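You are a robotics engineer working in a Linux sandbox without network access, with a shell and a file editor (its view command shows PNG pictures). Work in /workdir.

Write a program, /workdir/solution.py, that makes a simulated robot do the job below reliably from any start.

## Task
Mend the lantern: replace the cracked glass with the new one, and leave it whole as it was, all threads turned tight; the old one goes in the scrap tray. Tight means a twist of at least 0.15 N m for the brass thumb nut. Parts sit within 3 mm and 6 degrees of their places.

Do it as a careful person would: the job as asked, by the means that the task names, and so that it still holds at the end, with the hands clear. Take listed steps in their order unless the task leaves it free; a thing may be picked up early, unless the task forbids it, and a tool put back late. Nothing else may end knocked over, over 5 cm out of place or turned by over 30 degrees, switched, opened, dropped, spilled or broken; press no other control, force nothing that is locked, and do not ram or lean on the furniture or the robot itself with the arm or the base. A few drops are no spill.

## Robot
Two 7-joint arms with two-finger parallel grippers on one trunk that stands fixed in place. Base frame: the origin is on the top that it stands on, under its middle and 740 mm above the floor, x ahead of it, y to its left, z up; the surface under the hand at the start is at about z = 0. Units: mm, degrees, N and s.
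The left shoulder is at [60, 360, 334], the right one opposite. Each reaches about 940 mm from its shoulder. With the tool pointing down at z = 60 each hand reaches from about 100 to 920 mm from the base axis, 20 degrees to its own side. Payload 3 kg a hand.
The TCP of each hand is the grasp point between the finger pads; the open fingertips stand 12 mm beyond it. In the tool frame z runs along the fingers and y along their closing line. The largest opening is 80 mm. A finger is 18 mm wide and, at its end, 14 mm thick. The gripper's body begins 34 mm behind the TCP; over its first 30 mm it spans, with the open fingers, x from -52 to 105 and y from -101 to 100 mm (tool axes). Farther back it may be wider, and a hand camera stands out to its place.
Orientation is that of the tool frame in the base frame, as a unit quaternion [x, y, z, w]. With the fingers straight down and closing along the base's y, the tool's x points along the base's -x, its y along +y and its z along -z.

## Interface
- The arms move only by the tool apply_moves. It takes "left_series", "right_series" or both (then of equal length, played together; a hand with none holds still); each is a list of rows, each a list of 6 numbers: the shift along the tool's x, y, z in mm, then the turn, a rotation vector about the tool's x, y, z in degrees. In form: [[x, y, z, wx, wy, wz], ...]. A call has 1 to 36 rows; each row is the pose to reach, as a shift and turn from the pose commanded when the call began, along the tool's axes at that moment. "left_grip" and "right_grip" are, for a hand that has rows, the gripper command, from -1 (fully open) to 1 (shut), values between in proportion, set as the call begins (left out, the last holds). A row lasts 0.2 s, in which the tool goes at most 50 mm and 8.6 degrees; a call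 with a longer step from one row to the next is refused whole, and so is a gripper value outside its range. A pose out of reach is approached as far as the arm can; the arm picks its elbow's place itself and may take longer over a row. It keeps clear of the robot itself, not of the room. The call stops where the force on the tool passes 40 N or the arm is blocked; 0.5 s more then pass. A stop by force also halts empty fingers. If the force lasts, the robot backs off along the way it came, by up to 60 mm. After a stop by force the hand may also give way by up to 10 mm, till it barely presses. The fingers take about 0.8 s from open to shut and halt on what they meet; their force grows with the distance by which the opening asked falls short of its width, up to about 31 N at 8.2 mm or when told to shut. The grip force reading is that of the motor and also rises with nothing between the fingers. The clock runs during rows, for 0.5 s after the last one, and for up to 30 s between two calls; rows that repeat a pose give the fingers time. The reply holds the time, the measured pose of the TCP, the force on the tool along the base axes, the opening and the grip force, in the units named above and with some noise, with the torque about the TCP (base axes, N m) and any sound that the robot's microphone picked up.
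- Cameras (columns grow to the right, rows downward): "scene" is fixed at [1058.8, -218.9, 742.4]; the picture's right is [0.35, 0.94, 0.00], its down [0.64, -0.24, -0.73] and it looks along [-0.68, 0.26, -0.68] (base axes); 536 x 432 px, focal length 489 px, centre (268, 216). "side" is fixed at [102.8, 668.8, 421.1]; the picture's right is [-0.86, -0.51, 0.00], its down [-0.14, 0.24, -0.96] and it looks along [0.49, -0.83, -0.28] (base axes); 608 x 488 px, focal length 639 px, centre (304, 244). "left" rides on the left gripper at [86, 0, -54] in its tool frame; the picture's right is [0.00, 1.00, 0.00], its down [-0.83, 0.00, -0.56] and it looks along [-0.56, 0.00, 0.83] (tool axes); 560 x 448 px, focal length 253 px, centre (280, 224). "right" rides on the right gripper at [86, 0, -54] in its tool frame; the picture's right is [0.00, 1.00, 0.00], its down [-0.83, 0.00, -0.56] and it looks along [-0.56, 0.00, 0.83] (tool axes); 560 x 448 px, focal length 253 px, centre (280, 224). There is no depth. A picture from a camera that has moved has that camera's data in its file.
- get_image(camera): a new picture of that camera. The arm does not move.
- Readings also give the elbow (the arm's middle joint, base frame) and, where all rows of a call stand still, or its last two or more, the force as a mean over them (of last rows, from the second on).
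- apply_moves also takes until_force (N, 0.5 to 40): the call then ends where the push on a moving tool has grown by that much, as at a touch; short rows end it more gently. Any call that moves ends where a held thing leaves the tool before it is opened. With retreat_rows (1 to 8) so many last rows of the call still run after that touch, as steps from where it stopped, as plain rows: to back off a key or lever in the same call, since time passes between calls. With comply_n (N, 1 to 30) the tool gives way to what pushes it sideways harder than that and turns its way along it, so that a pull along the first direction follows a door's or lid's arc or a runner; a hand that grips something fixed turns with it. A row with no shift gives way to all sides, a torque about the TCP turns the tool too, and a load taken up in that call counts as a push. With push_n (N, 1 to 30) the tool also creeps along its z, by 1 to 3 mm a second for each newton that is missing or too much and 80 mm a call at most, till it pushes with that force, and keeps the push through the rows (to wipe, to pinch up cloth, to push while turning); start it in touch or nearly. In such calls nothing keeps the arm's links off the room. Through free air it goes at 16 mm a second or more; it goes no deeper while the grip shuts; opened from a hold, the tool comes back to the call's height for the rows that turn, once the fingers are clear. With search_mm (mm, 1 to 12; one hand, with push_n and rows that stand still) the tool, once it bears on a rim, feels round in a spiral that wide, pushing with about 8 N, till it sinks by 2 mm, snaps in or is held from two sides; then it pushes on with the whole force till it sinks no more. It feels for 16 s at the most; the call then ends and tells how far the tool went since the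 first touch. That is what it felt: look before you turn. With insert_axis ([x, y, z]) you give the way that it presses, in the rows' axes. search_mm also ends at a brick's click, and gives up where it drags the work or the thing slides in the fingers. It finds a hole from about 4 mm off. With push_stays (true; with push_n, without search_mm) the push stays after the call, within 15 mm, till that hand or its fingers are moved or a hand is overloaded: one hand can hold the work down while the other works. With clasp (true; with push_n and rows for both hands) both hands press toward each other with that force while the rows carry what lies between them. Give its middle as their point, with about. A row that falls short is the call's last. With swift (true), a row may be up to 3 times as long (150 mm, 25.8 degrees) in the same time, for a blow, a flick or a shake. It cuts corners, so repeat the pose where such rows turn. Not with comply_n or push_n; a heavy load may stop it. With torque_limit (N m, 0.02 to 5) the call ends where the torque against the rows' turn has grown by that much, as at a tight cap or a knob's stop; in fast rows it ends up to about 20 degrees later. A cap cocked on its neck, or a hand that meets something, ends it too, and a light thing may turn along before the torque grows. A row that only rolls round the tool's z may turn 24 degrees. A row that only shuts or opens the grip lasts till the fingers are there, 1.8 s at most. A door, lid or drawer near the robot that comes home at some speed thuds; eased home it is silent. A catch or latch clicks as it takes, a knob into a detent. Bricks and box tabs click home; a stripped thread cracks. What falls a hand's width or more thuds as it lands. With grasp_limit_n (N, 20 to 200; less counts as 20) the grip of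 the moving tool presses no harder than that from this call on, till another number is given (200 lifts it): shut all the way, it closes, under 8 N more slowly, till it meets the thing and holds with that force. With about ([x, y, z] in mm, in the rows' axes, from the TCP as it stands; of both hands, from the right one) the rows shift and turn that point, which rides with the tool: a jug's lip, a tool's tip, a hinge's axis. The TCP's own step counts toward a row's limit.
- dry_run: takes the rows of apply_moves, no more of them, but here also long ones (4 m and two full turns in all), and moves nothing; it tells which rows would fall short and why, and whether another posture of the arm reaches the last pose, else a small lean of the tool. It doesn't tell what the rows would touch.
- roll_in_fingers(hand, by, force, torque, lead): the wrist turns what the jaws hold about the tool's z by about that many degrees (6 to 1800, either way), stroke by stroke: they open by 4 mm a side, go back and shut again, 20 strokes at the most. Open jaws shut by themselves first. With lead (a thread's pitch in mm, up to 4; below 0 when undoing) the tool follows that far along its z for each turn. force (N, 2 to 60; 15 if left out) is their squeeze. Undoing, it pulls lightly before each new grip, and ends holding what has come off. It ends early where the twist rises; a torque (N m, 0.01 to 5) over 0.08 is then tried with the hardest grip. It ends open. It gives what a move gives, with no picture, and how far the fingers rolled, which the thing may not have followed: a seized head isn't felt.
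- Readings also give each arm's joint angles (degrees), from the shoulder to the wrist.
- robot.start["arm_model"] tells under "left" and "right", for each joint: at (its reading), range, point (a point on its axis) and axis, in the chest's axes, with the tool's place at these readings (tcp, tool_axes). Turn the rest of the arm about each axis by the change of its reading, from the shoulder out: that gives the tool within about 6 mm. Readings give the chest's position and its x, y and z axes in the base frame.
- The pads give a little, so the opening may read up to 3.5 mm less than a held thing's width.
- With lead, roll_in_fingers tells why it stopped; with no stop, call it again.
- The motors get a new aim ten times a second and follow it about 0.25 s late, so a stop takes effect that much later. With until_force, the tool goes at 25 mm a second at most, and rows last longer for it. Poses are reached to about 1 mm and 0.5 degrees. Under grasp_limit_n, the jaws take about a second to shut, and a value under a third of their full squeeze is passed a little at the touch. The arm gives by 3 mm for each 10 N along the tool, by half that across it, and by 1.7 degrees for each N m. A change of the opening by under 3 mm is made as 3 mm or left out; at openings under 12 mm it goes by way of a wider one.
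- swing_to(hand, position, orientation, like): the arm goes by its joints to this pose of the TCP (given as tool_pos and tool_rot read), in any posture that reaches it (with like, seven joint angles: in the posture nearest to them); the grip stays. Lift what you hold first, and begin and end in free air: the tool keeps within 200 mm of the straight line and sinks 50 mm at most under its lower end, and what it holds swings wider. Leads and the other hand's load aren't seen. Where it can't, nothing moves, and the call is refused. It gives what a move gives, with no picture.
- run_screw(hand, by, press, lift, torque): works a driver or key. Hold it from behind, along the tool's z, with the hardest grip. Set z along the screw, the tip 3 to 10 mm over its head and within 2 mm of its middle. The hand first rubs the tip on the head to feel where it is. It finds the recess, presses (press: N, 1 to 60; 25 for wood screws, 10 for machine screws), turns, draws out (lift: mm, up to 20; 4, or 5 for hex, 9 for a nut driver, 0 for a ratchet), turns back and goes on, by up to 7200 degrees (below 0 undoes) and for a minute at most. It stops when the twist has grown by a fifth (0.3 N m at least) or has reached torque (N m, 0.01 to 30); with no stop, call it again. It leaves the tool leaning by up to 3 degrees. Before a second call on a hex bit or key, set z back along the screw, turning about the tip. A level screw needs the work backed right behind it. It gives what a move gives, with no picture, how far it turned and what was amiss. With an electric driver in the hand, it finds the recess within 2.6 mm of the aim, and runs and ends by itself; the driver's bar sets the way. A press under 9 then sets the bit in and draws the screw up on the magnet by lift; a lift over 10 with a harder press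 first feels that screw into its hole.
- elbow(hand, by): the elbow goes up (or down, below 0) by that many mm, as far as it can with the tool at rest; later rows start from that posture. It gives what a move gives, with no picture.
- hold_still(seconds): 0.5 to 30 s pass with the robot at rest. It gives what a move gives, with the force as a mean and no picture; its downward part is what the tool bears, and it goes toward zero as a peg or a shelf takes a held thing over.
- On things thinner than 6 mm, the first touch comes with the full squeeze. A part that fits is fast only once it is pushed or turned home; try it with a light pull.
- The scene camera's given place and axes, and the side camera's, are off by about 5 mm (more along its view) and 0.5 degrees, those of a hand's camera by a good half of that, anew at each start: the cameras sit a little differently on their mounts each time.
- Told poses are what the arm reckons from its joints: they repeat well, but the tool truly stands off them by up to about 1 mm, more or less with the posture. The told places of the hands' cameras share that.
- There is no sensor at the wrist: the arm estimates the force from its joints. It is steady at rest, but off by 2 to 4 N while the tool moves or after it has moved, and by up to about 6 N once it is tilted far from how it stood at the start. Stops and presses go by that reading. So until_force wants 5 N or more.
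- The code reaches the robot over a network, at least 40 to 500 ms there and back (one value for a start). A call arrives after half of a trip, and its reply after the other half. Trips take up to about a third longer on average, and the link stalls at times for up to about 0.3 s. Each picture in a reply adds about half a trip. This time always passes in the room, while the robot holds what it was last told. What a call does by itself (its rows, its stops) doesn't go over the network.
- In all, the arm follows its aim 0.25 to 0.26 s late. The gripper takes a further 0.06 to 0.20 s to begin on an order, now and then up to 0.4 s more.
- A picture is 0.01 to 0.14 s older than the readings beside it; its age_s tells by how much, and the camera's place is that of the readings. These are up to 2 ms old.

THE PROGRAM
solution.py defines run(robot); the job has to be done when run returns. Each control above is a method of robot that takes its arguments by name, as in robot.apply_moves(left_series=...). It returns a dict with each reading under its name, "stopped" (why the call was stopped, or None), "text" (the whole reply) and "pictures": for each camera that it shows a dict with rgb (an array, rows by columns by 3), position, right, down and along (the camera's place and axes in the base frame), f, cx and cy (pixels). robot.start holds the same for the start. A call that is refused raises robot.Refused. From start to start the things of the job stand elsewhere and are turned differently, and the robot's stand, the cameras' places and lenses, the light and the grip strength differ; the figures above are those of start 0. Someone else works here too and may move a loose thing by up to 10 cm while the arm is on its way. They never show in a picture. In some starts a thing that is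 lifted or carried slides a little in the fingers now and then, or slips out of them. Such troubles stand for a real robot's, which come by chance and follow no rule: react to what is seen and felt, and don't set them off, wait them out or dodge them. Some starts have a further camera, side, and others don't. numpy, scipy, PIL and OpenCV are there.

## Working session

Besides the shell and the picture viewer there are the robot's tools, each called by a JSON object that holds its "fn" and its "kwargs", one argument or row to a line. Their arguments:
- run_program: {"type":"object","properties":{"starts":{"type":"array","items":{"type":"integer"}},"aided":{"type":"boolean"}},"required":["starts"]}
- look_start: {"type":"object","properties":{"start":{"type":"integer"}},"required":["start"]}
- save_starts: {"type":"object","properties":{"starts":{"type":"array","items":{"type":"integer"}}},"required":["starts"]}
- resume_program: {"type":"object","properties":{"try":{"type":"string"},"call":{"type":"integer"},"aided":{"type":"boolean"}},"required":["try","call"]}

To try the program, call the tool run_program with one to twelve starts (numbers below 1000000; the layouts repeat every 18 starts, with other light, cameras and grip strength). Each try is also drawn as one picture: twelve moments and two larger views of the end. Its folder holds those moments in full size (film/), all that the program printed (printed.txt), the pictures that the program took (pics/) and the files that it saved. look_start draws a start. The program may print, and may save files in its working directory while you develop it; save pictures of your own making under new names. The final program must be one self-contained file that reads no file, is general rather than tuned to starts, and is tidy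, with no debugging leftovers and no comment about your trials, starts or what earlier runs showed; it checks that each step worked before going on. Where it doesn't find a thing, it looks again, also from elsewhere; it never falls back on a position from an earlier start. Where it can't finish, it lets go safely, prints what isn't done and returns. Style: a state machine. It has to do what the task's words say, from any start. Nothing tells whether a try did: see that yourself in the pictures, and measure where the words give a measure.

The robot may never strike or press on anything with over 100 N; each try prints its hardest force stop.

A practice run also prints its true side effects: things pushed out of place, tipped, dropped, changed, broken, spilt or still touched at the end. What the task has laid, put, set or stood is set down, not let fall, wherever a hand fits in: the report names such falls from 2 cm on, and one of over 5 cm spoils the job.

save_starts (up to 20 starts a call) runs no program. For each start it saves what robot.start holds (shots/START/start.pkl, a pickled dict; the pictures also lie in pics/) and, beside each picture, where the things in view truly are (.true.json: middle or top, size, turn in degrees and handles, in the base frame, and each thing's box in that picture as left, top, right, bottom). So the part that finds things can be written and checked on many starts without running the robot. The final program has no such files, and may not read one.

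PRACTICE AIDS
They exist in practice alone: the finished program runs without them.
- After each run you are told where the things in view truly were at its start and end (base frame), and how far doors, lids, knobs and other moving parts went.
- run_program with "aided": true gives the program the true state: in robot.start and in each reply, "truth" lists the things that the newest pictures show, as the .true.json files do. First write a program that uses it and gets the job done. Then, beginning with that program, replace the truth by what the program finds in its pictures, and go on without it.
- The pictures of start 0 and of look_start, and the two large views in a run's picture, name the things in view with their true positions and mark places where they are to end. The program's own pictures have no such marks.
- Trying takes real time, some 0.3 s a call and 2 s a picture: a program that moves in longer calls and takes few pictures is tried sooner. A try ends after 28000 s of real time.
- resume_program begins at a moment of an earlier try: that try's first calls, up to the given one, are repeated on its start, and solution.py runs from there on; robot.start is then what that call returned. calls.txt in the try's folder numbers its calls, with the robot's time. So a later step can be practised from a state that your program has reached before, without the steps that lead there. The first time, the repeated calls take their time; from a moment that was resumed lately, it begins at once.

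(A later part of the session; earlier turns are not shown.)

```bash
cd /workdir; cat dev/p5_job.py
```

```text
# ---------------------------------------------------------------------------------- the job

class State(Enum):
    """The states of the job; each value names the method that does the state's work."""
    SURVEY = "survey"
    LOOK_AGAIN = "look_again"
    SEARCH = "search"
    UNSCREW = "unscrew"
    PICK_UP = "pick_up"
    PUT_ASIDE = "put_aside"
    SCRAP = "scrap"
    SEAT_GLASS = "seat_glass"
    SEAT_ROOF = "seat_roof"
    SET_NUT = "set_nut"
    TIGHTEN = "tighten"
    INSPECT = "inspect"
    DONE = "done"


class Job(Workplace):
    """The state machine.  Each state checks its own work; the next follows from where the parts are.

    setbacks tells how often in a row the present step has failed: each new try goes a little differently.
    """
    MAX_TROUBLES, MAX_VISITS = {State.SEARCH: 3, State.INSPECT: 3}, 20
    STROKE, STROKE_OPENING, LAST_TURN = 35, 32.0, 10.0
    UNDOING_TWIST, SEATING_TWIST, TIGHT_TWIST = 0.4, 0.25, 0.2  # N m
    STROKE_HEIGHT = 151.5  # any lower, and the back of the hand rubs on the chimney's ring
    LEANS = ((0, 0), (-12, 0), (-22, 0), (20, 0), (35, 0), (-32, 0),  # of the hand, and how far off the part's middle it grips
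             (0, 4.5), (-12, 4.5), (-22, 4.5), (12, -4.5), (24, -4.5), (38, -4.5))
    TO_FLIP = ((-24, 0),)  # from this lean, the hand can turn a nut far enough to stand it on its side
    ON_ITS_SIDE = ((180, 0), (0, 20), (180, -20), (0, 36), (180, 10), (0, 0))  # the hand's yaw from the nut's axis, and its lean

    def __init__(self, robot):
        super().__init__(robot)
        self.surveyed = self.in_doubt = self.inspected = False
        self.troubles, self.visits, self.setbacks = Counter(), Counter(), 0

    def next_state(self):
        """The state that is due, and the part that it works on."""
        if not self.surveyed:
            return State.SURVEY, None
        due = self.part_due()
        for arm in self.arms:
            part = arm.load
            if part and self.in_doubt:
                return State.PUT_ASIDE, part
            if part is self.old and arm.serves(self.tray.place) and part.held.tilt > 150:
                return State.SCRAP, part
            if part and part is due and self.goes_in(part) and arm is self.main and not part.askew:
                return {self.new: State.SEAT_GLASS, self.roof: State.SEAT_ROOF}.get(part, State.SET_NUT), part
            if part:
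                return State.PUT_ASIDE, part
        if self.in_doubt:
            return State.LOOK_AGAIN, None
        for where, state in ((Where.LOST, State.SEARCH), (Where.ASTRAY, State.PICK_UP)):
            for part in self.parts:
                if part.where is where and not self.can_wait(part):
                    return state, part
        if due is None:
            return (State.DONE if self.inspected else State.INSPECT), None
        if due in self.nuts and due.where is Where.LANTERN:
            return (State.TIGHTEN if self.goes_in(due) else State.UNSCREW), due
        return State.PICK_UP, due

    def goes_in(self, part):
        """Whether a part's way is into the lantern, and not out of it."""
        return part is self.new or (part is not self.old and self.new.where is Where.LANTERN)

    def can_wait(self, part):
        """Whether a nut lies where the hand has not got at it, and taking the roof or the new glass may yet make room."""
        patience = 2 if self.roof.where is Where.LANTERN else 4
        return (part in self.nuts and part.where is Where.ASTRAY and part.pose.place[2] < COLLAR_TOP / 2
                and self.troubles[State.PICK_UP, part] >= patience and not self.goes_in(self.roof))

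    def parts_left(self):
        """The parts that are not yet where they belong."""
        return ([self.old] * (self.old.where is not Where.TRAY)
                + [part for part in (self.new, self.roof) if part.where is not Where.LANTERN]
                + [nut for nut in self.nuts if not nut.tight])

    def part_due(self):
        in_the_way = [part for part in self.nuts + [self.roof] if part.where is Where.LANTERN and not self.goes_in(part)]
        return next(iter(in_the_way + self.parts_left()), None)

    def run(self):
        step = self.next_state()
        while step[0] is not State.DONE:
            self.setbacks = self.troubles[step]
            if self.setbacks >= self.MAX_TROUBLES.get(step[0], 7) or self.visits[step] >= self.MAX_VISITS:
                return self.give_up()
            self.visits[step] += 1
            try:
                getattr(self, step[0].value)(step[1])
                self.troubles[step] = 0
            except Trouble as trouble:
                print(f"{step[0].name}: {trouble}")
                self.troubles[step] += 1
                self.in_doubt = self.in_doubt or isinstance(trouble, OutOfSight)
                self.recover()
            step = self.next_state()
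        print("The lantern is mended, and the cracked glass is in the tray.")

    def holder(self, part):
        return next(arm for arm in self.arms if arm.load is part)

    # ------------------------------------------------------------------ looking the job over

    def survey(self, _):
        """Finds the lantern, the tray, the new glass and the free table; each new try looks from elsewhere."""
        fixed = [self.view(name) for name in self.fixed]
        pose, score = find_lantern(fixed + [self.view(arm.side) for arm in self.arms])
        centre = pose.place if score > 0.35 else WORK_CENTRE
        self.main = self.arms_for(centre)[0]
        arm, other = self.main, self.other(self.main)
        other.aside = 50 * other.outward
        self.park(other, other.parkings(centre)[-1])
        views = self.overview(arm, centre + 30 * self.setbacks * heading(130.0 * self.setbacks))
        pose, score = find_lantern(views) if views else (None, 0.0)
        if score < 0.35:
            raise Trouble("the lantern is not in sight")
        for one_camera in [views] + [[view] for view in fixed]:
            learn_wood(one_camera, pose.place)
        self.lantern = Pose.upright(pose.place, find_rod_line(views, pose.place))
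        self.table = TableMap(views + fixed, pose.place, [arm.shoulder, other.shoulder])
        leaflet, score = find_leaflet(views + fixed, pose, self.table)
        self.leaflet = leaflet if score > 0.2 else None
        self.lantern = self.calibrate(arm, self.lantern_shape(), self.lantern, STANDING_TURNED, 240.0, views)
        if not self.lantern:
            raise Trouble("the lantern could not be measured")
        if not self.find_tray(views + fixed, pose.place, 450.0):
            raise Trouble("the tray is not in sight")
        self.new.pose = self.find_standing(self.new, views, pose.place, 450.0)
        self.new.where = Where.TABLE if self.new.pose else Where.LOST
        self.look_for_room(arm)
        self.surveyed = True

    def look_for_room(self, arm):
        """While little bare table is known, looks at the stretch in the arm's range of which least has been seen."""
        for _ in range(2):
            if len(self.free_spots(self.roof, [arm], self.blocks())) < 12:
                places = [arm.out_at(450.0, direction, 0.0) for direction in np.arange(-60.0, 61.0, 15.0)]
                patches = [grid(place, 120.0, 20.0) for place in places]
                unseen = [np.sum((self.table.edge_distance(patch) > 0) & ~self.table.bare(patch)
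                                 & (lift_needed(level_discs(patch, 0.0), self.blocks(), 0.0) < 0)) for patch in patches]
                self.table.add(self.overview(arm, places[int(np.argmax(unseen))]))

    def look_again(self, _):
        """Looks for the lantern and the tray from higher up, and from another side each time."""
        visit = self.visits[State.LOOK_AGAIN, None]
        views = self.overview(self.main, self.lantern.place + 50 * (visit > 1) * heading(130.0 * visit))
        if not views or not self.refit_lantern(views, 250.0):
            raise Trouble("the lantern is not in sight")
        if self.old.where is not Where.TRAY and not self.find_tray(views + [self.view("scene")], self.tray.place, 250.0):
            raise Trouble("the tray is not in sight")
        self.in_doubt = False

    def search(self, part):
        """Looks for a part in its seat and where it was last, and then farther round."""
        last = part.pose.place if part.pose else self.lantern.place
        if length((last - self.lantern(part.seat))[:2]) < 40 and part.pose:
            pose = self.examine(self.main, part, self.seat_of(part))
            if pose:
                return self.note(part, pose)
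        ruled_out = []
        round_about = last + 260 * heading(np.arange(0.0, 360.0, 72.0) + 25 * self.setbacks)
        for place in [last] + list(round_about[self.table.edge_distance(round_about) > 0]):
            for guess, _ in self.guesses(part, self.overview(self.arms_for(place)[0], place), place, 280.0, False, ruled_out):
                pose = self.examine(self.arms_for(guess.place)[0], part, guess)
                if pose:
                    return self.note(part, pose)
                ruled_out.append(part.middle(guess))
        raise Trouble(f"the {part.name} is not in sight")

    # ------------------------------------------------------------------ picking up

    def between_rods(self, arm):
        """Yaws at which the fingers go down beside the glass and clear of the rods."""
        yaws = [self.lantern.yaw + end + swing for swing in (22, -22, 10, -10, 0) for end in (0, 180)]
        return sorted(yaws, key=lambda yaw: abs(arm.roll(Pose.downward(self.lantern.place, yaw)) + 45) > 140)

    def grasps(self, arm, part):
        """Poses of the hand in which it can take a part, in groups: the best group first."""
        pose = self.pose_of(part)
        axis, place = pose.axes[:, 2], pose(part.grip * UP)
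        if part in self.nuts:
            return self.nut_grasps(arm, part, pose)
        if part.where is Where.LANTERN and part is not self.roof:
            return [[Pose.downward(place, yaw) for yaw in self.between_rods(arm)]]
        groups = []
        if 8 < pose.tilt < 100:
            ends = [pose] + [part.flipped(pose)] * (pose.tilt > 70 and part is not self.roof)
            groups += [[Pose.downward(end(part.grip * UP), bearing(end.axes[:, 2]) + 90 - 90 * side, side * portion * end.tilt)
                        for end in ends for side in (1, -1)] for portion in (0.5, 0.3, 0.7, 0.15, 0.9)]
        elif part is self.roof and pose.tilt < 100:
            across_holes = [Pose.downward(place, pose.yaw + side) for side in (90, -90)]
            groups += [sorted(across_holes, key=lambda hand: abs(arm.roll(hand) + 45))]
        if pose.tilt < 25 and part.where is not Where.LANTERN:
            groups += self.leaning(Pose.tipped(place, axis), self.yaws_at(arm, place), self.LEANS)
        if pose.tilt > 50 and part is self.roof:
            slope = unit(UP - axis[2] * axis)
            rim = [part.middle(pose) + (ROOF_R - 12) * unit(slope + aside * np.cross(axis, slope)) for aside in (0.0, -0.4, 0.4)]
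            groups += [[Pose(at, np.c_[np.cross(slope, side * axis), side * axis, -slope]) for at in rim for side in (1, -1)]]
        return groups

    def nut_grasps(self, arm, nut, pose):
        """A flat nut can be taken from any side; a tilted one across its level diameter, or else by its faces or edges."""
        frame = Pose(nut.middle(pose) + (nut.grip - NUT_H / 2) * UP)
        if not 20 < pose.tilt < 160:
            return self.leaning(frame, self.yaws_at(arm, frame.place), self.TO_FLIP * (pose.tilt > 90) + self.LEANS)
        toward = bearing(pose.axes[:, 2])
        groups = [[Pose.downward(frame.place, toward + end, lean)] for end, lean in self.ON_ITS_SIDE]
        for swing in (0, 12, 90) if 65 < pose.tilt < 115 else range(0, 91, 15):
            yaws = toward + np.unique(np.array([swing, 180 - swing, 180 + swing, -swing]) % 360)
            groups += self.leaning(frame, yaws, self.LEANS)
        return groups

    @staticmethod
    def leaning(frame, yaws, leans):
        """For each lean, the poses at some yaws of a hand that points down a frame's z."""
        return [[frame * Pose.downward(np.zeros(3), yaw, lean) * Pose((off, 0, 0)) for yaw in yaws] for lean, off in leans]

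    def go_for(self, arm, part):
        """Takes the open hand before a part; gives the pose at which it will grip, in the part's frame.

        After a trouble, other grasps come first.
        """
        blocks = self.blocks([part, "lantern"] if part.where is Where.LANTERN else [part])
        for opening, slim in ((part.opening, False), (part.width + 11, False), (part.width + 11, True)):
            choices = []
            for group in self.grasps(arm, part):
                tips = [lowered(pose, fingers(opening)) for pose in group]
                lifts = [np.clip(max(lift_needed(tip, blocks, 4.0), 2.5 - tip[:, 2].min()), 0, 5) for tip in tips]
                poses = [pose.raised(lift) for pose, lift in zip(group, lifts) if off_table(pose.raised(lift), opening)]
                choices += self.clear_choices(arm, poses, opening, 75.0, blocks, slim)[:8]
                if len(choices) > 8:
                    break
            if len(choices) > 2 * (opening == part.opening):
                break
        first = 3 * self.setbacks % max(len(choices), 1)
        return self.pose_of(part).inverse() * self.go(arm, choices[first:] + choices[:first], opening)[1]

    def pick_up(self, part):
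        goal = self.tray if part is self.old else self.lantern
        arms = self.arms_for(self.pose_of(part).place, goal.place)
        change = self.setbacks % 3 == 2 and arms[1].serves(self.pose_of(part).place)
        arm, standing = self.main if part.where is Where.LANTERN else arms[int(change)], part.where is not Where.ASTRAY
        if not arm.camera.calibrated and part.where is Where.TABLE:
            self.calibrate(arm, part.shape, part.pose, (2, 2, 0, 0, 0, 0), part.height + 110)
        for _ in range(3):
            grasp = self.go_for(arm, part)
            if not standing or self.measure(arm, part) < 6.0:
                break
        else:
            raise Trouble(f"the {part.name} does not stay put")
        pose = self.pose_of(part) * grasp
        arm.settle(pose.backed(length(arm.aim.place - pose.place)))
        if arm.feel_to(pose, 5.0, 7.0):
            arm.move(pose.backed(75.0), 10.0)
            raise Trouble(f"the hand met something on its way to the {part.name}")
        if standing and self.measure(arm, part) > 4.0:
            raise Trouble(f"the {part.name} has moved")
        arm.settle(self.pose_of(part) * grasp)
        arm.grip(0.0)
        self.take(arm, part, self.pose_of(part))

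    def out_from_under(self, arm, part):
        """The nearest pose back along the fingers at which nothing hangs over the hand."""
        poses, blocks = [arm.aim.backed(by) for by in range(0, 200, 10)], self.blocks([part])
        return next((pose for pose in poses if lift_needed(arm.discs(pose, arm.opening), blocks, 0.0) < 0), arm.aim)
< truncated lines 273-367 >
...im, place in product((False, True), spots[self.setbacks:]):
            facing = self.holding_at(arm, place, 0.0).shifted(-place)
            poses = [Pose.upright(place, yaw) * facing for yaw in self.yaws_at(arm, place)]
            upright = [Pose.downward(place + part.grip * UP, pose.yaw) for pose in poses]
            if all(sum(clear(hand, pose) for pose in upright) > 2 for hand in arms):
                choices += [[pose.raised(25.0), pose, pose.backed(80)] for pose in poses if clear(arm, pose, slim)][:9:4]
            if len(choices) > 20:
                break
        self.set_down(arm, at_height((self.go(arm, choices)[1] * part.held).place, 0), Where.TABLE)

    def scrap(self, part):
        arm = self.holder(part)
        for _ in range(3):
            place = at_height(self.tray.place, TRAY_FLOOR)
            poses = [self.holding_at(arm, place, yaw) for yaw in self.yaws_at(arm, place)]
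            self.go(arm, self.clear_choices(arm, poses, arm.WIDE, TRAY_H + 15, self.blocks()))
            if not self.find_tray([self.view(arm.side)], place, 130.0):
                raise OutOfSight("the tray is not where it was")
            if length(self.tray.place[:2] - place[:2]) < 15:
                return self.set_down(arm, at_height(self.tray.place, TRAY_FLOOR), Where.TRAY)
        raise Trouble("the tray does not stay put")

    # ------------------------------------------------------------------ fitting parts into the lantern

    def check_load(self, arm, view):
        self.measure_load(arm, view)
        if arm.load.askew:
            raise Trouble(f"the {arm.load.name} has slid in the fingers")

    def seat(self, arm, yaw, over, tolerance):
        """Lowers the load onto its seat from a height over it; where it catches on a rim, feels for the way in."""
        part = arm.load
        place = self.lantern(part.seat)
        arm.settle(self.holding_at(arm, place + over * UP, yaw))
        if self.lower(arm, place[2]) > tolerance:
            arm.play([arm.aim] * 2, push_n=6.0, search_mm=3.5)
        self.measure_load(arm, self.view(arm.side))
        carried = arm.pose * part.held
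        if abs(self.underside(arm) - place[2]) > tolerance or length(carried.place - place) > 5.0 or carried.tilt > 5.0:
            part.askew = True
            arm.feel(place[2] + over - self.underside(arm), 4.0, 12.0)
            raise Trouble(f"the {part.name} does not go into its place")
        self.let_go(arm, Where.LANTERN)

    def seat_glass(self, part):
        arm, over = self.main, CANDLE_TOP + 18 - FOOT_H
        poses = [self.holding_at(arm, self.lantern(part.seat), yaw) for yaw in self.between_rods(arm)]
        yaw = self.go(arm, [[pose.raised(over), pose.raised(-spare)] for spare in (10, 0) for pose in poses])[0].yaw
        view = self.view(arm.side)
        self.check_load(arm, view)
        if self.measure_lantern(view) > 6.0:
            raise Trouble("the lantern has moved")
        self.seat(arm, yaw, over, 3.0)

    def seat_roof(self, part):
        arm, over = self.main, ROD_TOP + 8 - COLLAR_TOP
        poses = [self.seat_of(part).turned(end * UP) * part.held.inverse() for end in (0, 180)]
        pose = self.go(arm, [[pose.raised(over + 15), pose] for pose in poses])[0]
        end = 180.0 * (abs(wrap((pose * part.held).yaw - self.lantern.yaw)) > 90)
        collar = ROD_OFFSET * abs(heading(pose.yaw) @ heading(self.lantern.yaw))
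        if self.try_go(arm, [[pose.shifted((ahead - collar) * heading(pose.yaw) + 10 * UP)] for ahead in (84, 72)]):
            if self.measure_lantern(self.view(arm.side)) > 6.0:
                raise Trouble("the lantern has moved")
            self.go(arm, [[pose]])
        self.check_load(arm, self.view(arm.side))
        self.seat(arm, (self.seat_of(part).turned(end * UP) * part.held.inverse()).yaw, over, 2.5)

    # ------------------------------------------------------------------ the nuts

    def over_rod(self, nut, yaw, rise=0.0):
        return Pose.downward(at_height(self.lantern(nut.seat), self.STROKE_HEIGHT + rise), yaw)

    def go_over_rod(self, nut, opening=None):
        """Takes the hand high over a nut's rod, and gives the least and greatest yaw that it can roll to lower down.

        The camera stays on the outside: so the hand's body passes beside the chimney's ring.  The hand comes and
        goes at the least yaw.  After a trouble, it asks for room to spare.
        """
        arm, middle = self.main, float(bearing(self.lantern.place - self.lantern(nut.seat)))
        yaws = [yaw for yaw in middle + np.arange(-self.STROKE, self.STROKE + 1, 5) if arm.spans(self.over_rod(nut, yaw))]
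        ranges = [(low, high) for low in yaws[::2] for high in yaws[::-2] if high - low >= 25]
        ranges.sort(key=lambda ends: ends[0] - ends[1])
        choices, spare = [], 4.0 * (self.setbacks % 3)
        for low, high in ranges:
            sweep = np.linspace(low - spare, high + spare, 5)
            stops = [(low, 60.0), (low, 44.0)] + [(yaw, 28.0) for yaw in sweep] + [(yaw, 0.0) for yaw in sweep[::-1]]
            choices.append([self.over_rod(nut, *stop) for stop in stops])
        return ranges[choices.index(self.go(arm, choices, opening))]

    def roll_and_view(self, yaw):
        arm = self.main
        arm.play(arm.rolled(yaw) + arm.rolled(yaw)[-1:])
        return self.view(arm.side)

    def centre_on(self, nut, yaw):
        """Measures a nut on its rod while the open hand rolls to a yaw."""
        first = self.view(self.main.side)
        if abs(self.turn_about(nut, first)) > 8.0:
            raise Trouble("the lantern has turned")
        result = fit([first, self.roll_and_view(yaw)], NUT, self.pose_of(nut), UPRIGHT, 6.0)
        if not result.good:
            raise Trouble("the nut is not on its rod")
        nut.seat[2] = np.clip(result.pose.place[2], NUT_SEAT, THREAD_TOP)
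        shift = at_height(result.pose.place - self.lantern(nut.seat), 0)
        self.lantern = self.lantern.shifted(shift)
        if length(shift) > 5.0:
            raise Trouble("the lantern has moved")

    def reach_round(self, nut, tighten):
        """Brings the open fingers down round a nut; gives the yaws at which strokes begin and end."""
        arm = self.main
        low, high = self.go_over_rod(nut, self.STROKE_OPENING + 6)
        if self.measure_lantern(self.view(arm.side)) > 5.0:
            low, high = self.go_over_rod(nut)
        begin, end = (high, low) if tighten else (low, high)
        arm.settle(self.over_rod(nut, low, 25.0))
        self.centre_on(nut, high)
        arm.settle(self.over_rod(nut, begin, 14.0))
        if arm.feel(-14.0, 3.0, 7.0):
            raise Trouble("the hand met something on its way down to the nut")
        return begin, end

    def pinch(self, nut, poses=()):
        """Shuts the fingers on a nut, and goes on through the poses."""
        arm = self.main
        arm.play([arm.aim] + list(poses), 0.0)
        if not nut.fits(arm.opening):
            raise Trouble("the fingers missed the nut")

    def roll_back(self, begin):
        arm = self.main
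        arm.play([arm.aim] + arm.rolled(begin), self.STROKE_OPENING)

    def regrip(self, nut, begin):
        """Opens, rolls back, and centres the hand on the nut again."""
        arm = self.main
        arm.grip(self.STROKE_OPENING)
        self.centre_on(nut, begin)
        arm.settle(self.over_rod(nut, begin))

    def comes_off(self):
        """Pulls lightly at the nut in the fingers: they rise only with a nut that is free."""
        arm, start = self.main, self.main.aim
        height = arm.pose.place[2]
        arm.move(start.raised(2.5))
        if arm.pose.place[2] - height > 1.4:
            return True
        arm.move(start)
        return False

    def loosen(self, nut, begin, end):
        """The first strokes, made slowly: quick ones would take the whole lantern along.  A hard spot gets a short push."""
        arm, undone = self.main, 0.0
        for _ in range(8):
            self.pinch(nut)
            if arm.play(arm.rolled(end, 3.5), torque_limit=self.UNDOING_TWIST):
                arm.play(arm.rolled(arm.aim.yaw + min(wrap(end - arm.aim.yaw), 14.0), 3.5))
            else:
                undone += end - begin
            along = self.turn_about(nut, self.view(arm.side))
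            if along > 6.0:
                arm.play(arm.rolled(arm.aim.yaw - along, 3.5))
                self.turn_about(nut, self.view(arm.side))
                raise Trouble("the lantern turns along with the nut")
            self.roll_back(begin)
            if undone > 60.0:
                return
        raise Trouble("the nut does not loosen")

    def unscrew(self, nut):
        arm = self.main
        begin, end = self.reach_round(nut, tighten=False)
        if nut.seat[2] > THREAD_TOP - 2.0:  # one that has fallen back on may bind, till it has been turned in a little
            self.roll_back(end)
            self.pinch(nut, arm.rolled(begin, 8.0))
        self.loosen(nut, begin, end)
        for _ in range(16):
            self.pinch(nut, arm.rolled(end))
            for _ in range(int(270 / abs(end - begin))):
                self.roll_back(begin)
                self.pinch(nut, arm.rolled(end))
            grip = arm.pose
            if nut.seat[2] > THREAD_TOP - 2.0 and self.comes_off():
                return self.take(arm, nut, self.seat_of(nut).shifted(arm.pose.place - grip.place))
            self.regrip(nut, begin)
        raise Trouble("the nut does not come off")

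    def set_nut(self, nut):
        arm = self.main
        nut.seat[2] = THREAD_TOP
        low, high = self.go_over_rod(nut)
        if self.measure_lantern(self.view(arm.side)) > 5.0:
            low, high = self.go_over_rod(nut)
        arm.settle(self.holding_at(arm, at_height(self.lantern(nut.seat), ROD_TOP + 20), low))
        views = [self.roll_and_view(high), self.roll_and_view(low)]
        self.check_load(arm, views[1])
        tip = fit(views, ROD_TIP, Pose.upright(at_height(self.lantern(nut.seat), 0)), STANDING, 4.0)
        if not tip.good:
            raise Trouble("the rod's tip is not to be seen")
        self.lantern = self.lantern.shifted(at_height(tip.pose.place - self.lantern(nut.seat), 0))
        self.seat(arm, low, ROD_TOP + 3 - THREAD_TOP, 2.0)

    def screw_in(self, nut, end):
        """One stroke inward.  Where the twist rises, gives the nut a last turn, lets go, and tells the twist it bore.

        The hand backs off a little after a stop, which eases the nut: so the last turn is made without a limit.
        """
        arm = self.main
        self.pinch(nut)
        if not arm.play(arm.rolled(end, 8.0), torque_limit=self.SEATING_TWIST):
            return None
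        if wrap(arm.aim.yaw - end) < self.LAST_TURN:
            return 0.0
        arm.play(arm.rolled(arm.aim.yaw - self.LAST_TURN, 2.5))
        twist = arm.reading("wrist_torque")[2]
        arm.grip(self.STROKE_OPENING)
        return twist - arm.reading("wrist_torque")[2]

    def tighten(self, nut):
        arm = self.main
        begin, end = self.reach_round(nut, tighten=True)
        twists = [0.0]
        for _ in range(int(1500 / abs(end - begin))):
            twist = self.screw_in(nut, end)
            for _ in range(int(270 / abs(end - begin)) if nut.seat[2] > NUT_SEAT + 1.5 else 0):
                if twist is None:
                    self.roll_back(begin)
                    twist = self.screw_in(nut, end)
            twists.append(twist or 0.0)
            firm = twists[-1] >= self.TIGHT_TWIST or min(twists[-2:]) >= 0.75 * self.TIGHT_TWIST
            if not firm or nut.seat[2] >= NUT_SEAT + 1.0:
                self.regrip(nut, begin)
            if firm and nut.seat[2] < NUT_SEAT + 1.0:
                nut.seat[2], nut.tight = NUT_SEAT, True
                print(f"A nut is tight: it bore {twists[-1]:.2f} N m.")
                self.turn_about(nut, self.view(arm.side))
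                for yaw, rise in ((arm.aim.yaw, 25.0), (end, 25.0), (end, 60.0)):
                    arm.move(self.over_rod(nut, yaw, rise), 12.0)
                return
        raise Trouble("the nut does not get tight")

    # ------------------------------------------------------------------ ending

    def inspect(self, _):
        """Takes the hand up and away, and sees that the lantern is whole."""
        views = self.overview(self.main, self.lantern.place)
        if not views or not self.refit_lantern(views, 130.0):
            raise Trouble("the lantern does not look whole")
        self.inspected = True

    def ways_out(self, arm):
        """Poses to which a hand can withdraw: straight up or back, or else aslant toward more room, coming upright."""
        goal = (arm.aim.raised if arm.load else arm.aim.backed)(float(np.clip(self.lift_for(arm, arm.aim), 10.0, 150.0)))
        aslant = [pose.shifted(by * heading(direction)) for by in (40, 80) for direction in range(0, 360, 45)
                  for pose in (Pose.downward(goal.place, goal.yaw), goal)]
        aslant = sorted(filter(arm.spans, aslant), key=lambda pose: self.lift_for(arm, pose))
        cornered = self.setbacks > 1 and aslant and self.lift_for(arm, aslant[0]) < 0
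        return aslant[:1] * bool(cornered) + [goal] + aslant + [arm.aim.raised(10.0)]

    def recover(self):
        """Takes stock after a trouble, and lifts the hands out of it."""
        for part in self.parts:
            if part.where is Where.ASTRAY:
                part.lose(part.middle(part.pose))
        for arm in self.arms:
            if arm.parked:
                continue
            try:
                arm.aim = arm.pose
                if not arm.load and arm.opening < 70:
                    arm.grip(arm.opening + 10)
                for goal in self.ways_out(arm):
                    way = line(arm.aim, goal, 30.0)
                    if arm.reaches(way) == len(way):
                        arm.feel_to(goal, 5.0, 15.0)
                        break
            except Trouble as trouble:
                print(f"RECOVER: {trouble}")

    def give_up(self):
        """Sets down what the hands hold, on a free spot or else where they are, and tells what is not done."""
        for arm in self.arms:
            try:
                if arm.load:
                    self.put_aside(arm.load)
            except Trouble:
                self.recover()
            try:
                if arm.load:
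                    self.lower(arm, 0.0)
                    self.let_go(arm, Where.ASTRAY)
                if not arm.parked:
                    arm.feel(100.0, 5.0, 15.0)
            except Trouble as trouble:
                print(f"GIVE UP: {trouble}")
        left = [f"the {part.name} is not {'tight' if part in self.nuts else 'in its place'}" for part in self.parts_left()]
        print("Not done: " + ("; ".join(left) or "the last look at the lantern") + ".")


def run(robot):
    Job(robot).run()
```

```bash
cd /workdir; cp -r dev /tmp/dev_034; cat dev/ed.py; cat dev/p9_dev.py; cat dev/build.py
```

```text
def sub(p,a,b):
    p='/workdir/dev/'+{'0':'p0_head','1':'p1_view','2':'p2_find','3':'p3_arm','4':'p4_place','5':'p5_job','9':'p9_dev'}[p]+'.py'
    s=open(p).read(); assert s.count(a)==1,(p,a,s.count(a)); open(p,'w').write(s.replace(a,b))
def func(p,name,new):
    """replace a def (method or function) by new text"""
    import re
    p='/workdir/dev/'+{'0':'p0_head','1':'p1_view','2':'p2_find','3':'p3_arm','4':'p4_place','5':'p5_job','9':'p9_dev'}[p]+'.py'
    L=open(p).read().split('\n'); I=[i for i,l in enumerate(L) if re.match(r'\s*def '+name+r'\(',l)]; assert len(I)==1,(name,I)
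    i=I[0]; ind=len(L[i])-len(L[i].lstrip()); k=i+1
    while k<len(L) and (not L[k].strip() or len(L[k])-len(L[k].lstrip())>ind): k+=1
    while not L[k-1].strip(): k-=1
    if new.strip(): L[i:k]=new.strip('\n').split('\n')
    else: L[i:k+1]=[]
    open(p,'w').write('\n'.join(L))


# ===== development wrapper (never part of the final program)
import pickle, time as _time, traceback
np.set_printoptions(precision=1, suppress=True, linewidth=250)
_LOG = open('dev.txt', 'w'); _J = [None]; _N = [0]; _VIEWS = []
def log(*a):
    j = _J[0]; print(f"[{_N[0]} t{j.readings['time_s'] if j else 0}]", *a, file=_LOG, flush=True)
def truth(*names):
    t = _J[0].readings.get('truth') or []
    return ' | '.join(f"{x['name'][-9:]} {x.get('centre')} y{x.get('yaw')} t{x.get('tilt')}" for x in t if any(n in x['name'] for n in names))
def sway(h, r):
    a = [a for a in _J[0].arms if a.side == h][0]; P = Pose(r[h+'_tool_pos'], Rotation.from_quat(r[h+'_tool_rot']).as_matrix())
    return (np.array(r[h+'_elbow']) - a.shoulder) @ unit(np.cross(a.wrist(P) - a.shoulder, UP))
class _R:
    def __init__(s, r): s.r = r; s.start = r.start; s.Refused = r.Refused; s.dry = s.drops = 0; s.rng = np.random.default_rng(int(r.start['pictures']['scene']['rgb'].sum()) if 'scene' in r.start.get('pictures', {}) else 1)
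    def dropping(s, k):
        j = _J[0]; h = 'left' if 'left_series' in k else 'right'; arm = [a for a in j.arms if a.side == h][0]; rows = k[h+'_series']
        if not arm.load or len(k) > 1 or len(rows) < 5 or s.drops >= MAXDROPS or not re.search(DROPWHAT, arm.load.name): return None
        if s.rng.random() > (DROP / 3 if arm.load.name == 'nut' else DROP) or j.lantern.place[1] > 200: return None
        n = int(s.rng.integers(1, len(rows))); s.drops += 1
        s.r.apply_moves(**{h+'_series': rows[:n]}); s.r.apply_moves(**{h+'_series': [[0.0]*6]*3, h+'_grip': 1 - (arm.load.span + 9) / 40})
        s.r.apply_moves(**{h+'_series': [[0.0]*6]*3 + [[0, 0, -25.0, 0, 0, 0]]})
        r = s.r.apply_moves(**{h+'_series': [[0.0]*6], h+'_grip': 1.0}); _N[0] += 3
        log('PRINT INJECTED DROP', arm.load.name, r[h+'_tool_pos']); r['stopped'] = 'the held thing left the tool'; return r
    def __getattr__(s, name):
        def f(**k):
            if name == 'dry_run': s.dry += 1
            try: r = s.dropping(k) if name == 'apply_moves' and DROP else None; r = r or getattr(s.r, name)(**k)
            except s.r.Refused as e:
                _N[0] += 1; log('REFUSED', name, e); raise
            _N[0] += 1
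            if name == 'dry_run': s.text = r['text']
            if name == 'get_image' and 'truth' in r: _J[0].readings['truth'] = r['truth']
            if name in ('apply_moves', 'swing_to', 'elbow'):
                h = k.get('hand') or ('left' if 'left_series' in k else 'right')
                P = Pose(r[h+'_tool_pos'], Rotation.from_quat(r[h+'_tool_rot']).as_matrix())
                o = {a: b for a, b in k.items() if 'series' not in a and name != 'swing_to'}
                log('   ', h[0], len(k.get(h+'_series', [])), o or '', P.place, f"y{P.yaw:.1f} tilt{180-P.tilt:.1f} e{sway(h, r):.0f} F{r[h+'_contact_force']} Tz{r[h+'_wrist_torque'][2]} w{r[h+'_grip_width']} g{r[h+'_grasp_force']}", r['stopped'] or '', [l for l in r['text'].split('\n') if 'sound' in l.lower() or 'heard' in l.lower() or 'out of reach' in l] or '')
            return r
        return f
_fit = fit
def best_fit(views, shape, poses, freedom, reach=8.0):
    R = [_fit(views, shape, p, freedom, reach) for p in poses]; k = max(range(len(R)), key=lambda i: (R[i].good, R[i].support))
    log('  best_fit', k, 'of', len(R)); return fit(views, shape, poses[k], freedom, reach)
def fit(views, shape, pose, freedom, reach=8.0, camera=None):
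    r = _fit(views, shape, pose, freedom, reach, camera)
    name = [k for k, v in globals().items() if v is shape and k.isupper()] or ['LANTERN']
    log('  fit', name[0], [getattr(v, 'n', -1) for v in views], r.pose.place, f"y{r.pose.yaw:.1f} t{r.pose.tilt:.1f} d{r.pose.place-pose.place} s{r.support:.2f}", 'ok' if r.good else 'BAD', camera.mount if camera else '',
        truth({'NUT': 'nut', 'NUT_UNDERSIDE': 'nut', 'ROOF': 'roof', 'ROOF_RIM': 'roof', 'GLASS': 'glass', 'LANTERN': 'foot', 'ROD_TIP': 'foot'}.get(name[0], '?')))
    return r
_reaches = Arm.reaches
def reaches(self, poses):
    n = _reaches(self, poses)
    if n < len(poses):
        m = re.search(r'\(row \d+: (.*?);', self.robot.text); p = poses[n]
        log('   dry', self.side[0], f"{n}/{len(poses)} at {p.place.round()} y{wrap(p.yaw):.0f} roll{self.roll(p):.0f} to {poses[-1].place.round()} y{wrap(poses[-1].yaw):.0f}", m and m[1].replace('the arm would meet', ''))
    return n
Arm.reaches = reaches
_guesses = Workplace.guesses
def guesses(self, part, views, *a, **k):
    r = _guesses(self, part, views, *a, **k)
    log('  guesses', part.name, [v.n for v in views], [f"{part.middle(p)} t{p.tilt:.0f} s{v:.2f}" for p, v in r], truth(part.name.split()[-1])); return r
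Workplace.guesses = guesses
_note = Workplace.note
def note(self, part, pose):
    _note(self, part, pose); log('PRINT noted', part.name, part.where.name, part.middle(part.pose), f'tilt {part.pose.tilt:.0f} axis {bearing(part.pose.axes[:, 2]):.0f}', truth(part.name.split()[-1]))
Workplace.note = note
_view = Workplace.view
def view(self, name):
    v = _view(self, name); v.n = len(_VIEWS)
    _VIEWS.append(dict(n=v.n, call=_N[0], cam=name, jpg=cv2.imencode('.png', v.rgb.astype('u1'))[1], told=(v.told.place, v.told.axes), f=v.focal, c=v.centre, mount=v.camera.mount.copy(), wood=v.camera.wood, limbs=v.limbs,
                       tool=v.tool and (v.tool.place, v.tool.axes), opening=v.opening, load=v.load, truth=self.readings.get('truth'), state=getattr(self, 'now', None)))
    return v
Workplace.view = view
_next = Job.next_state
def next_state(self):
    s, p = _next(self); self.now = (s.name, p and p.name)
    log('STATE', s.name, p and p.name, 'dry', self.robot.dry, f'real {_time.time()-self.t0:.0f} cpu {_time.process_time():.0f}')
    snap = {k: v for k, v in self.__dict__.items() if k not in ('robot', 'readings')}
    try:
        for a in self.arms: a.robot = a.readings = None
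        _SNAPS[_N[0]] = _dump(snap)
    finally:
        for a in self.arms: a.robot, a.readings = self.robot, self.readings
    if STOP_AT and s.name == STOP_AT: return State.DONE, None
    return s, p
Job.next_state = next_state
_SNAPS = {}
_screw = Job.screw_in
def screw_in(self, *a):
    t = _screw(self, *a)
    if t is not None: log('TWIST', round(float(t), 2))
    return t
Job.screw_in = screw_in
def _dump(o):
    import io
    class P(pickle.Pickler):
        def persistent_id(s, x):
            for k, v in globals().items():
                if v is x and (isinstance(x, (type, Shape, Body)) or callable(x)) and getattr(x, '__module__', __name__) == __name__ and not k.startswith('_'): return k
    b = io.BytesIO(); P(b).dump(o); return b.getvalue()
def _load(b):
    import io
    class U(pickle.Unpickler):
        def persistent_load(s, k): return globals()[k]
    return U(io.BytesIO(b)).load()
_print = print
def print(*a, **k):
    if 'file' not in k: log('PRINT', *a)
    _print(*a, **k)
def run(robot):
    r = _R(robot)
    if RESUME:
        _N[0] = RESUME[0]; j = Job.__new__(Job); j.__dict__.update(_load(RESUME[1]))
        j.robot, j.readings = r, dict(robot.start)
        for a in j.arms: a.robot, a.readings = r, j.readings
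    else: j = Job(r)
    j.t0 = _time.time(); _J[0] = j
    try:
        if 'experiment' in globals(): experiment(j)
        else: j.run()
    except Exception:
        log(traceback.format_exc()); _print(traceback.format_exc()[-600:])
    finally:
        pickle.dump(_VIEWS, open('views.pkl', 'wb')); pickle.dump(_SNAPS, open('snaps.pkl', 'wb'))
"""build.py final | dev [stop=STATE] [resume=TRY:CALL] [exp=file]"""
import sys,glob,pickle
src=''.join(open(f).read() for f in sorted(glob.glob('/workdir/dev/p[0-8]_*.py')))
if sys.argv[1]!='final':
    o=dict(a.split('=') for a in sys.argv[2:]); R=None
    if 'resume' in o:
        t,c=o['resume'].split(':'); R=(int(c),pickle.load(open(f'/workdir/runs/{t}/snaps.pkl','rb'))[int(c)])
    src+=open('/workdir/dev/p9_dev.py').read()+f"\nSTOP_AT={o.get('stop')!r}\nRESUME={R!r}\nDROP={o.get('drop',0)}\nMAXDROPS={o.get('maxdrops',2)}\nDROPWHAT={o.get('what','.')!r}\n"+(open(o['exp']).read() if 'exp' in o else '')
compile(src,'s','exec'); open('/workdir/solution.py','w').write(src); print(len(src.split('\n')),'lines')
```

```bash
cd /workdir; sed -n 268,372p dev/p5_job.py
```

```text
    def out_from_under(self, arm, part):
        """The nearest pose back along the fingers at which nothing hangs over the hand."""
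        poses, blocks = [arm.aim.backed(by) for by in range(0, 200, 10)], self.blocks([part])
        return next((pose for pose in poses if lift_needed(arm.discs(pose, arm.opening), blocks, 0.0) < 0), arm.aim)

    def take(self, arm, part, pose):
        """Lifts a part that lies between the shut fingers at a pose, till it is clear of what is round it."""
        tool, was = arm.pose, part.where
        facing = tool.axes[:, 1] @ pose.axes[:, 2]
        by_faces = abs(facing) > 0.8 if part is self.roof else abs(facing) > 0.2 and arm.opening < NUT_H + 4
        part.span = part.body.height if by_faces else part.width
        if not part.fits(arm.opening):
            raise Trouble(f"the fingers missed the {part.name}")
        if part in self.nuts and by_faces:
            pose = Pose.tipped(part.middle(pose), np.sign(facing) * tool.axes[:, 1]).backed(NUT_H / 2)
        elif part is not self.roof:
            axis = pose.axes[:, 2] * (1 if part in self.nuts else -np.sign(pose.axes[:, 2] @ tool.axes[:, 2]))
            across = tool.axes[:, 1] - (tool.axes[:, 1] @ axis) * axis
            pose = Pose(part.middle(pose), np.c_[np.cross(unit(across), axis), unit(across), axis]).backed(part.height / 2)
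        out = self.out_from_under(arm, part) if was is not Where.LANTERN else arm.aim
        part.held, part.where, part.askew, arm.load = tool.inverse() * pose, Where.HAND, was is Where.ASTRAY, part
        rise = max(lift_needed(lowered(out * part.held, part.discs), self.blocks(), 0.0) + 11.0, 16.0)
        if arm.play(line(arm.aim, out, 5.0) + line(out, out.raised(rise), 5.0), until_force=12.0):
            arm.feel_to(tool, 3.0, 6.0)
            self.let_go(arm, was)
            raise Trouble(f"the {part.name} sticks")
        self.measure_load(arm, self.view(arm.side))

    # ------------------------------------------------------------------ setting down

    def let_go(self, arm, where):
        """Opens the hand and draws it clear of the part."""
        part, arm.load = arm.load, None
        pose, opening = arm.pose * part.held, min(part.opening, part.span + 20)
        part.pose = Pose.upright(at_height(pose.place, TRAY_FLOOR * (where is Where.TRAY)), pose.yaw)
        part.where, part.span = where, part.width
        arm.grip(opening)
        arm.move(arm.aim.backed(part.height - part.grip + 60), 12.0)

    @staticmethod
    def holding_at(arm, place, yaw):
        """The pose of a hand with the given yaw in which its load stands at a place.

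        The load is as nearly upright as the hand can hold it without touching the table.
        """
        part = arm.load
        righting = (180.0 - part.held.tilt) * unit(np.cross(part.held.axes[:, 2], -UP))
        for portion in np.linspace(1, 0, 91):
            pose = Pose.downward(np.zeros(3), yaw).turned(portion * righting)
            carried = pose * part.held
            pose = pose.shifted(place - at_height(carried.place, lowered(carried, part.discs)[:, 2].min()))
            if off_table(pose, part.span + 20):
                break
        return pose

    @staticmethod
    def underside(arm):
        """The height of the load's lowest point."""
        carried = arm.pose * arm.load.held
        sag = max(np.sin(np.radians(carried.tilt)) - 0.026, 0.0)
        return (carried(arm.load.discs[:, :3])[:, 2] - sag * arm.load.discs[:, 3]).min()

    def lower(self, arm, z, slack=5.0):
        """Lowers the load till it bears on something, and gives how far over the height z that is."""
        gap = self.underside(arm) - z
        touched = gap > slack + 4 and arm.feel(slack + 3 - gap, 1.5 if arm.load.askew else 3.0, 7.0)
        if not touched and not arm.feel(z - slack - self.underside(arm), 1.2, 6.0):
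            return -slack
        return self.underside(arm) - z

    def set_down(self, arm, place, where):
        """Stands the load at the place that it hangs over, lets go, and sees that it stands."""
        part = arm.load
        self.measure_load(arm, self.view(arm.side))
        arm.move(self.holding_at(arm, place, arm.aim.yaw).raised(max(self.underside(arm) - place[2], 15.0)))
        if not -7.0 < self.lower(arm, place[2], 7.0) < 4.0:
            self.measure_load(arm, self.view(arm.side))
            if self.lower(arm, place[2], 18.0) <= -18.0:
                raise Trouble(f"there is nothing to stand the {part.name} on")
        tipping = part in self.nuts and (arm.pose * part.held).tilt > 20
        self.let_go(arm, where)
        if tipping:
            part.lose(place)
        else:
            self.measure(arm, part)

    def put_aside(self, part):
        """Stands the load on a free spot: one that the other arm can work at too, if that has to take it on."""
        arm = self.holder(part)
        arms = self.arms if arm is not self.main or (part is self.old and not arm.serves(self.tray.place)) else [arm]
        blocks = self.blocks() + [post(self.tray.place, 55.0, TRAY_FLOOR + GLASS_H)]
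        for_roof = self.free_spots(self.roof, arms, blocks)[:1] if self.roof.where is Where.LANTERN else []

        def clear(hand, pose, slim=False):
            discs = np.concatenate([hand.discs(stop, part.opening, slim=slim) for stop in (pose, pose.backed(80))])
            return hand.spans(pose) and hand.spans(pose.backed(80), 15.0) and lift_needed(discs, blocks, 10 if slim else 20) < 0
        choices = []
        spots = self.free_spots(part, arms, blocks + [post(spot, ROOF_R + 10, 5.0) for spot in for_roof])
        for slim, place in product((False, True), spots[self.setbacks:]):
            facing = self.holding_at(arm, place, 0.0).shifted(-place)
            poses = [Pose.upright(place, yaw) * facing for yaw in self.yaws_at(arm, place)]
            upright = [Pose.downward(place + part.grip * UP, pose.yaw) for pose in poses]
            if all(sum(clear(hand, pose) for pose in upright) > 2 for hand in arms):
                choices += [[pose.raised(25.0), pose, pose.backed(80)] for pose in poses if clear(arm, pose, slim)][:9:4]
```

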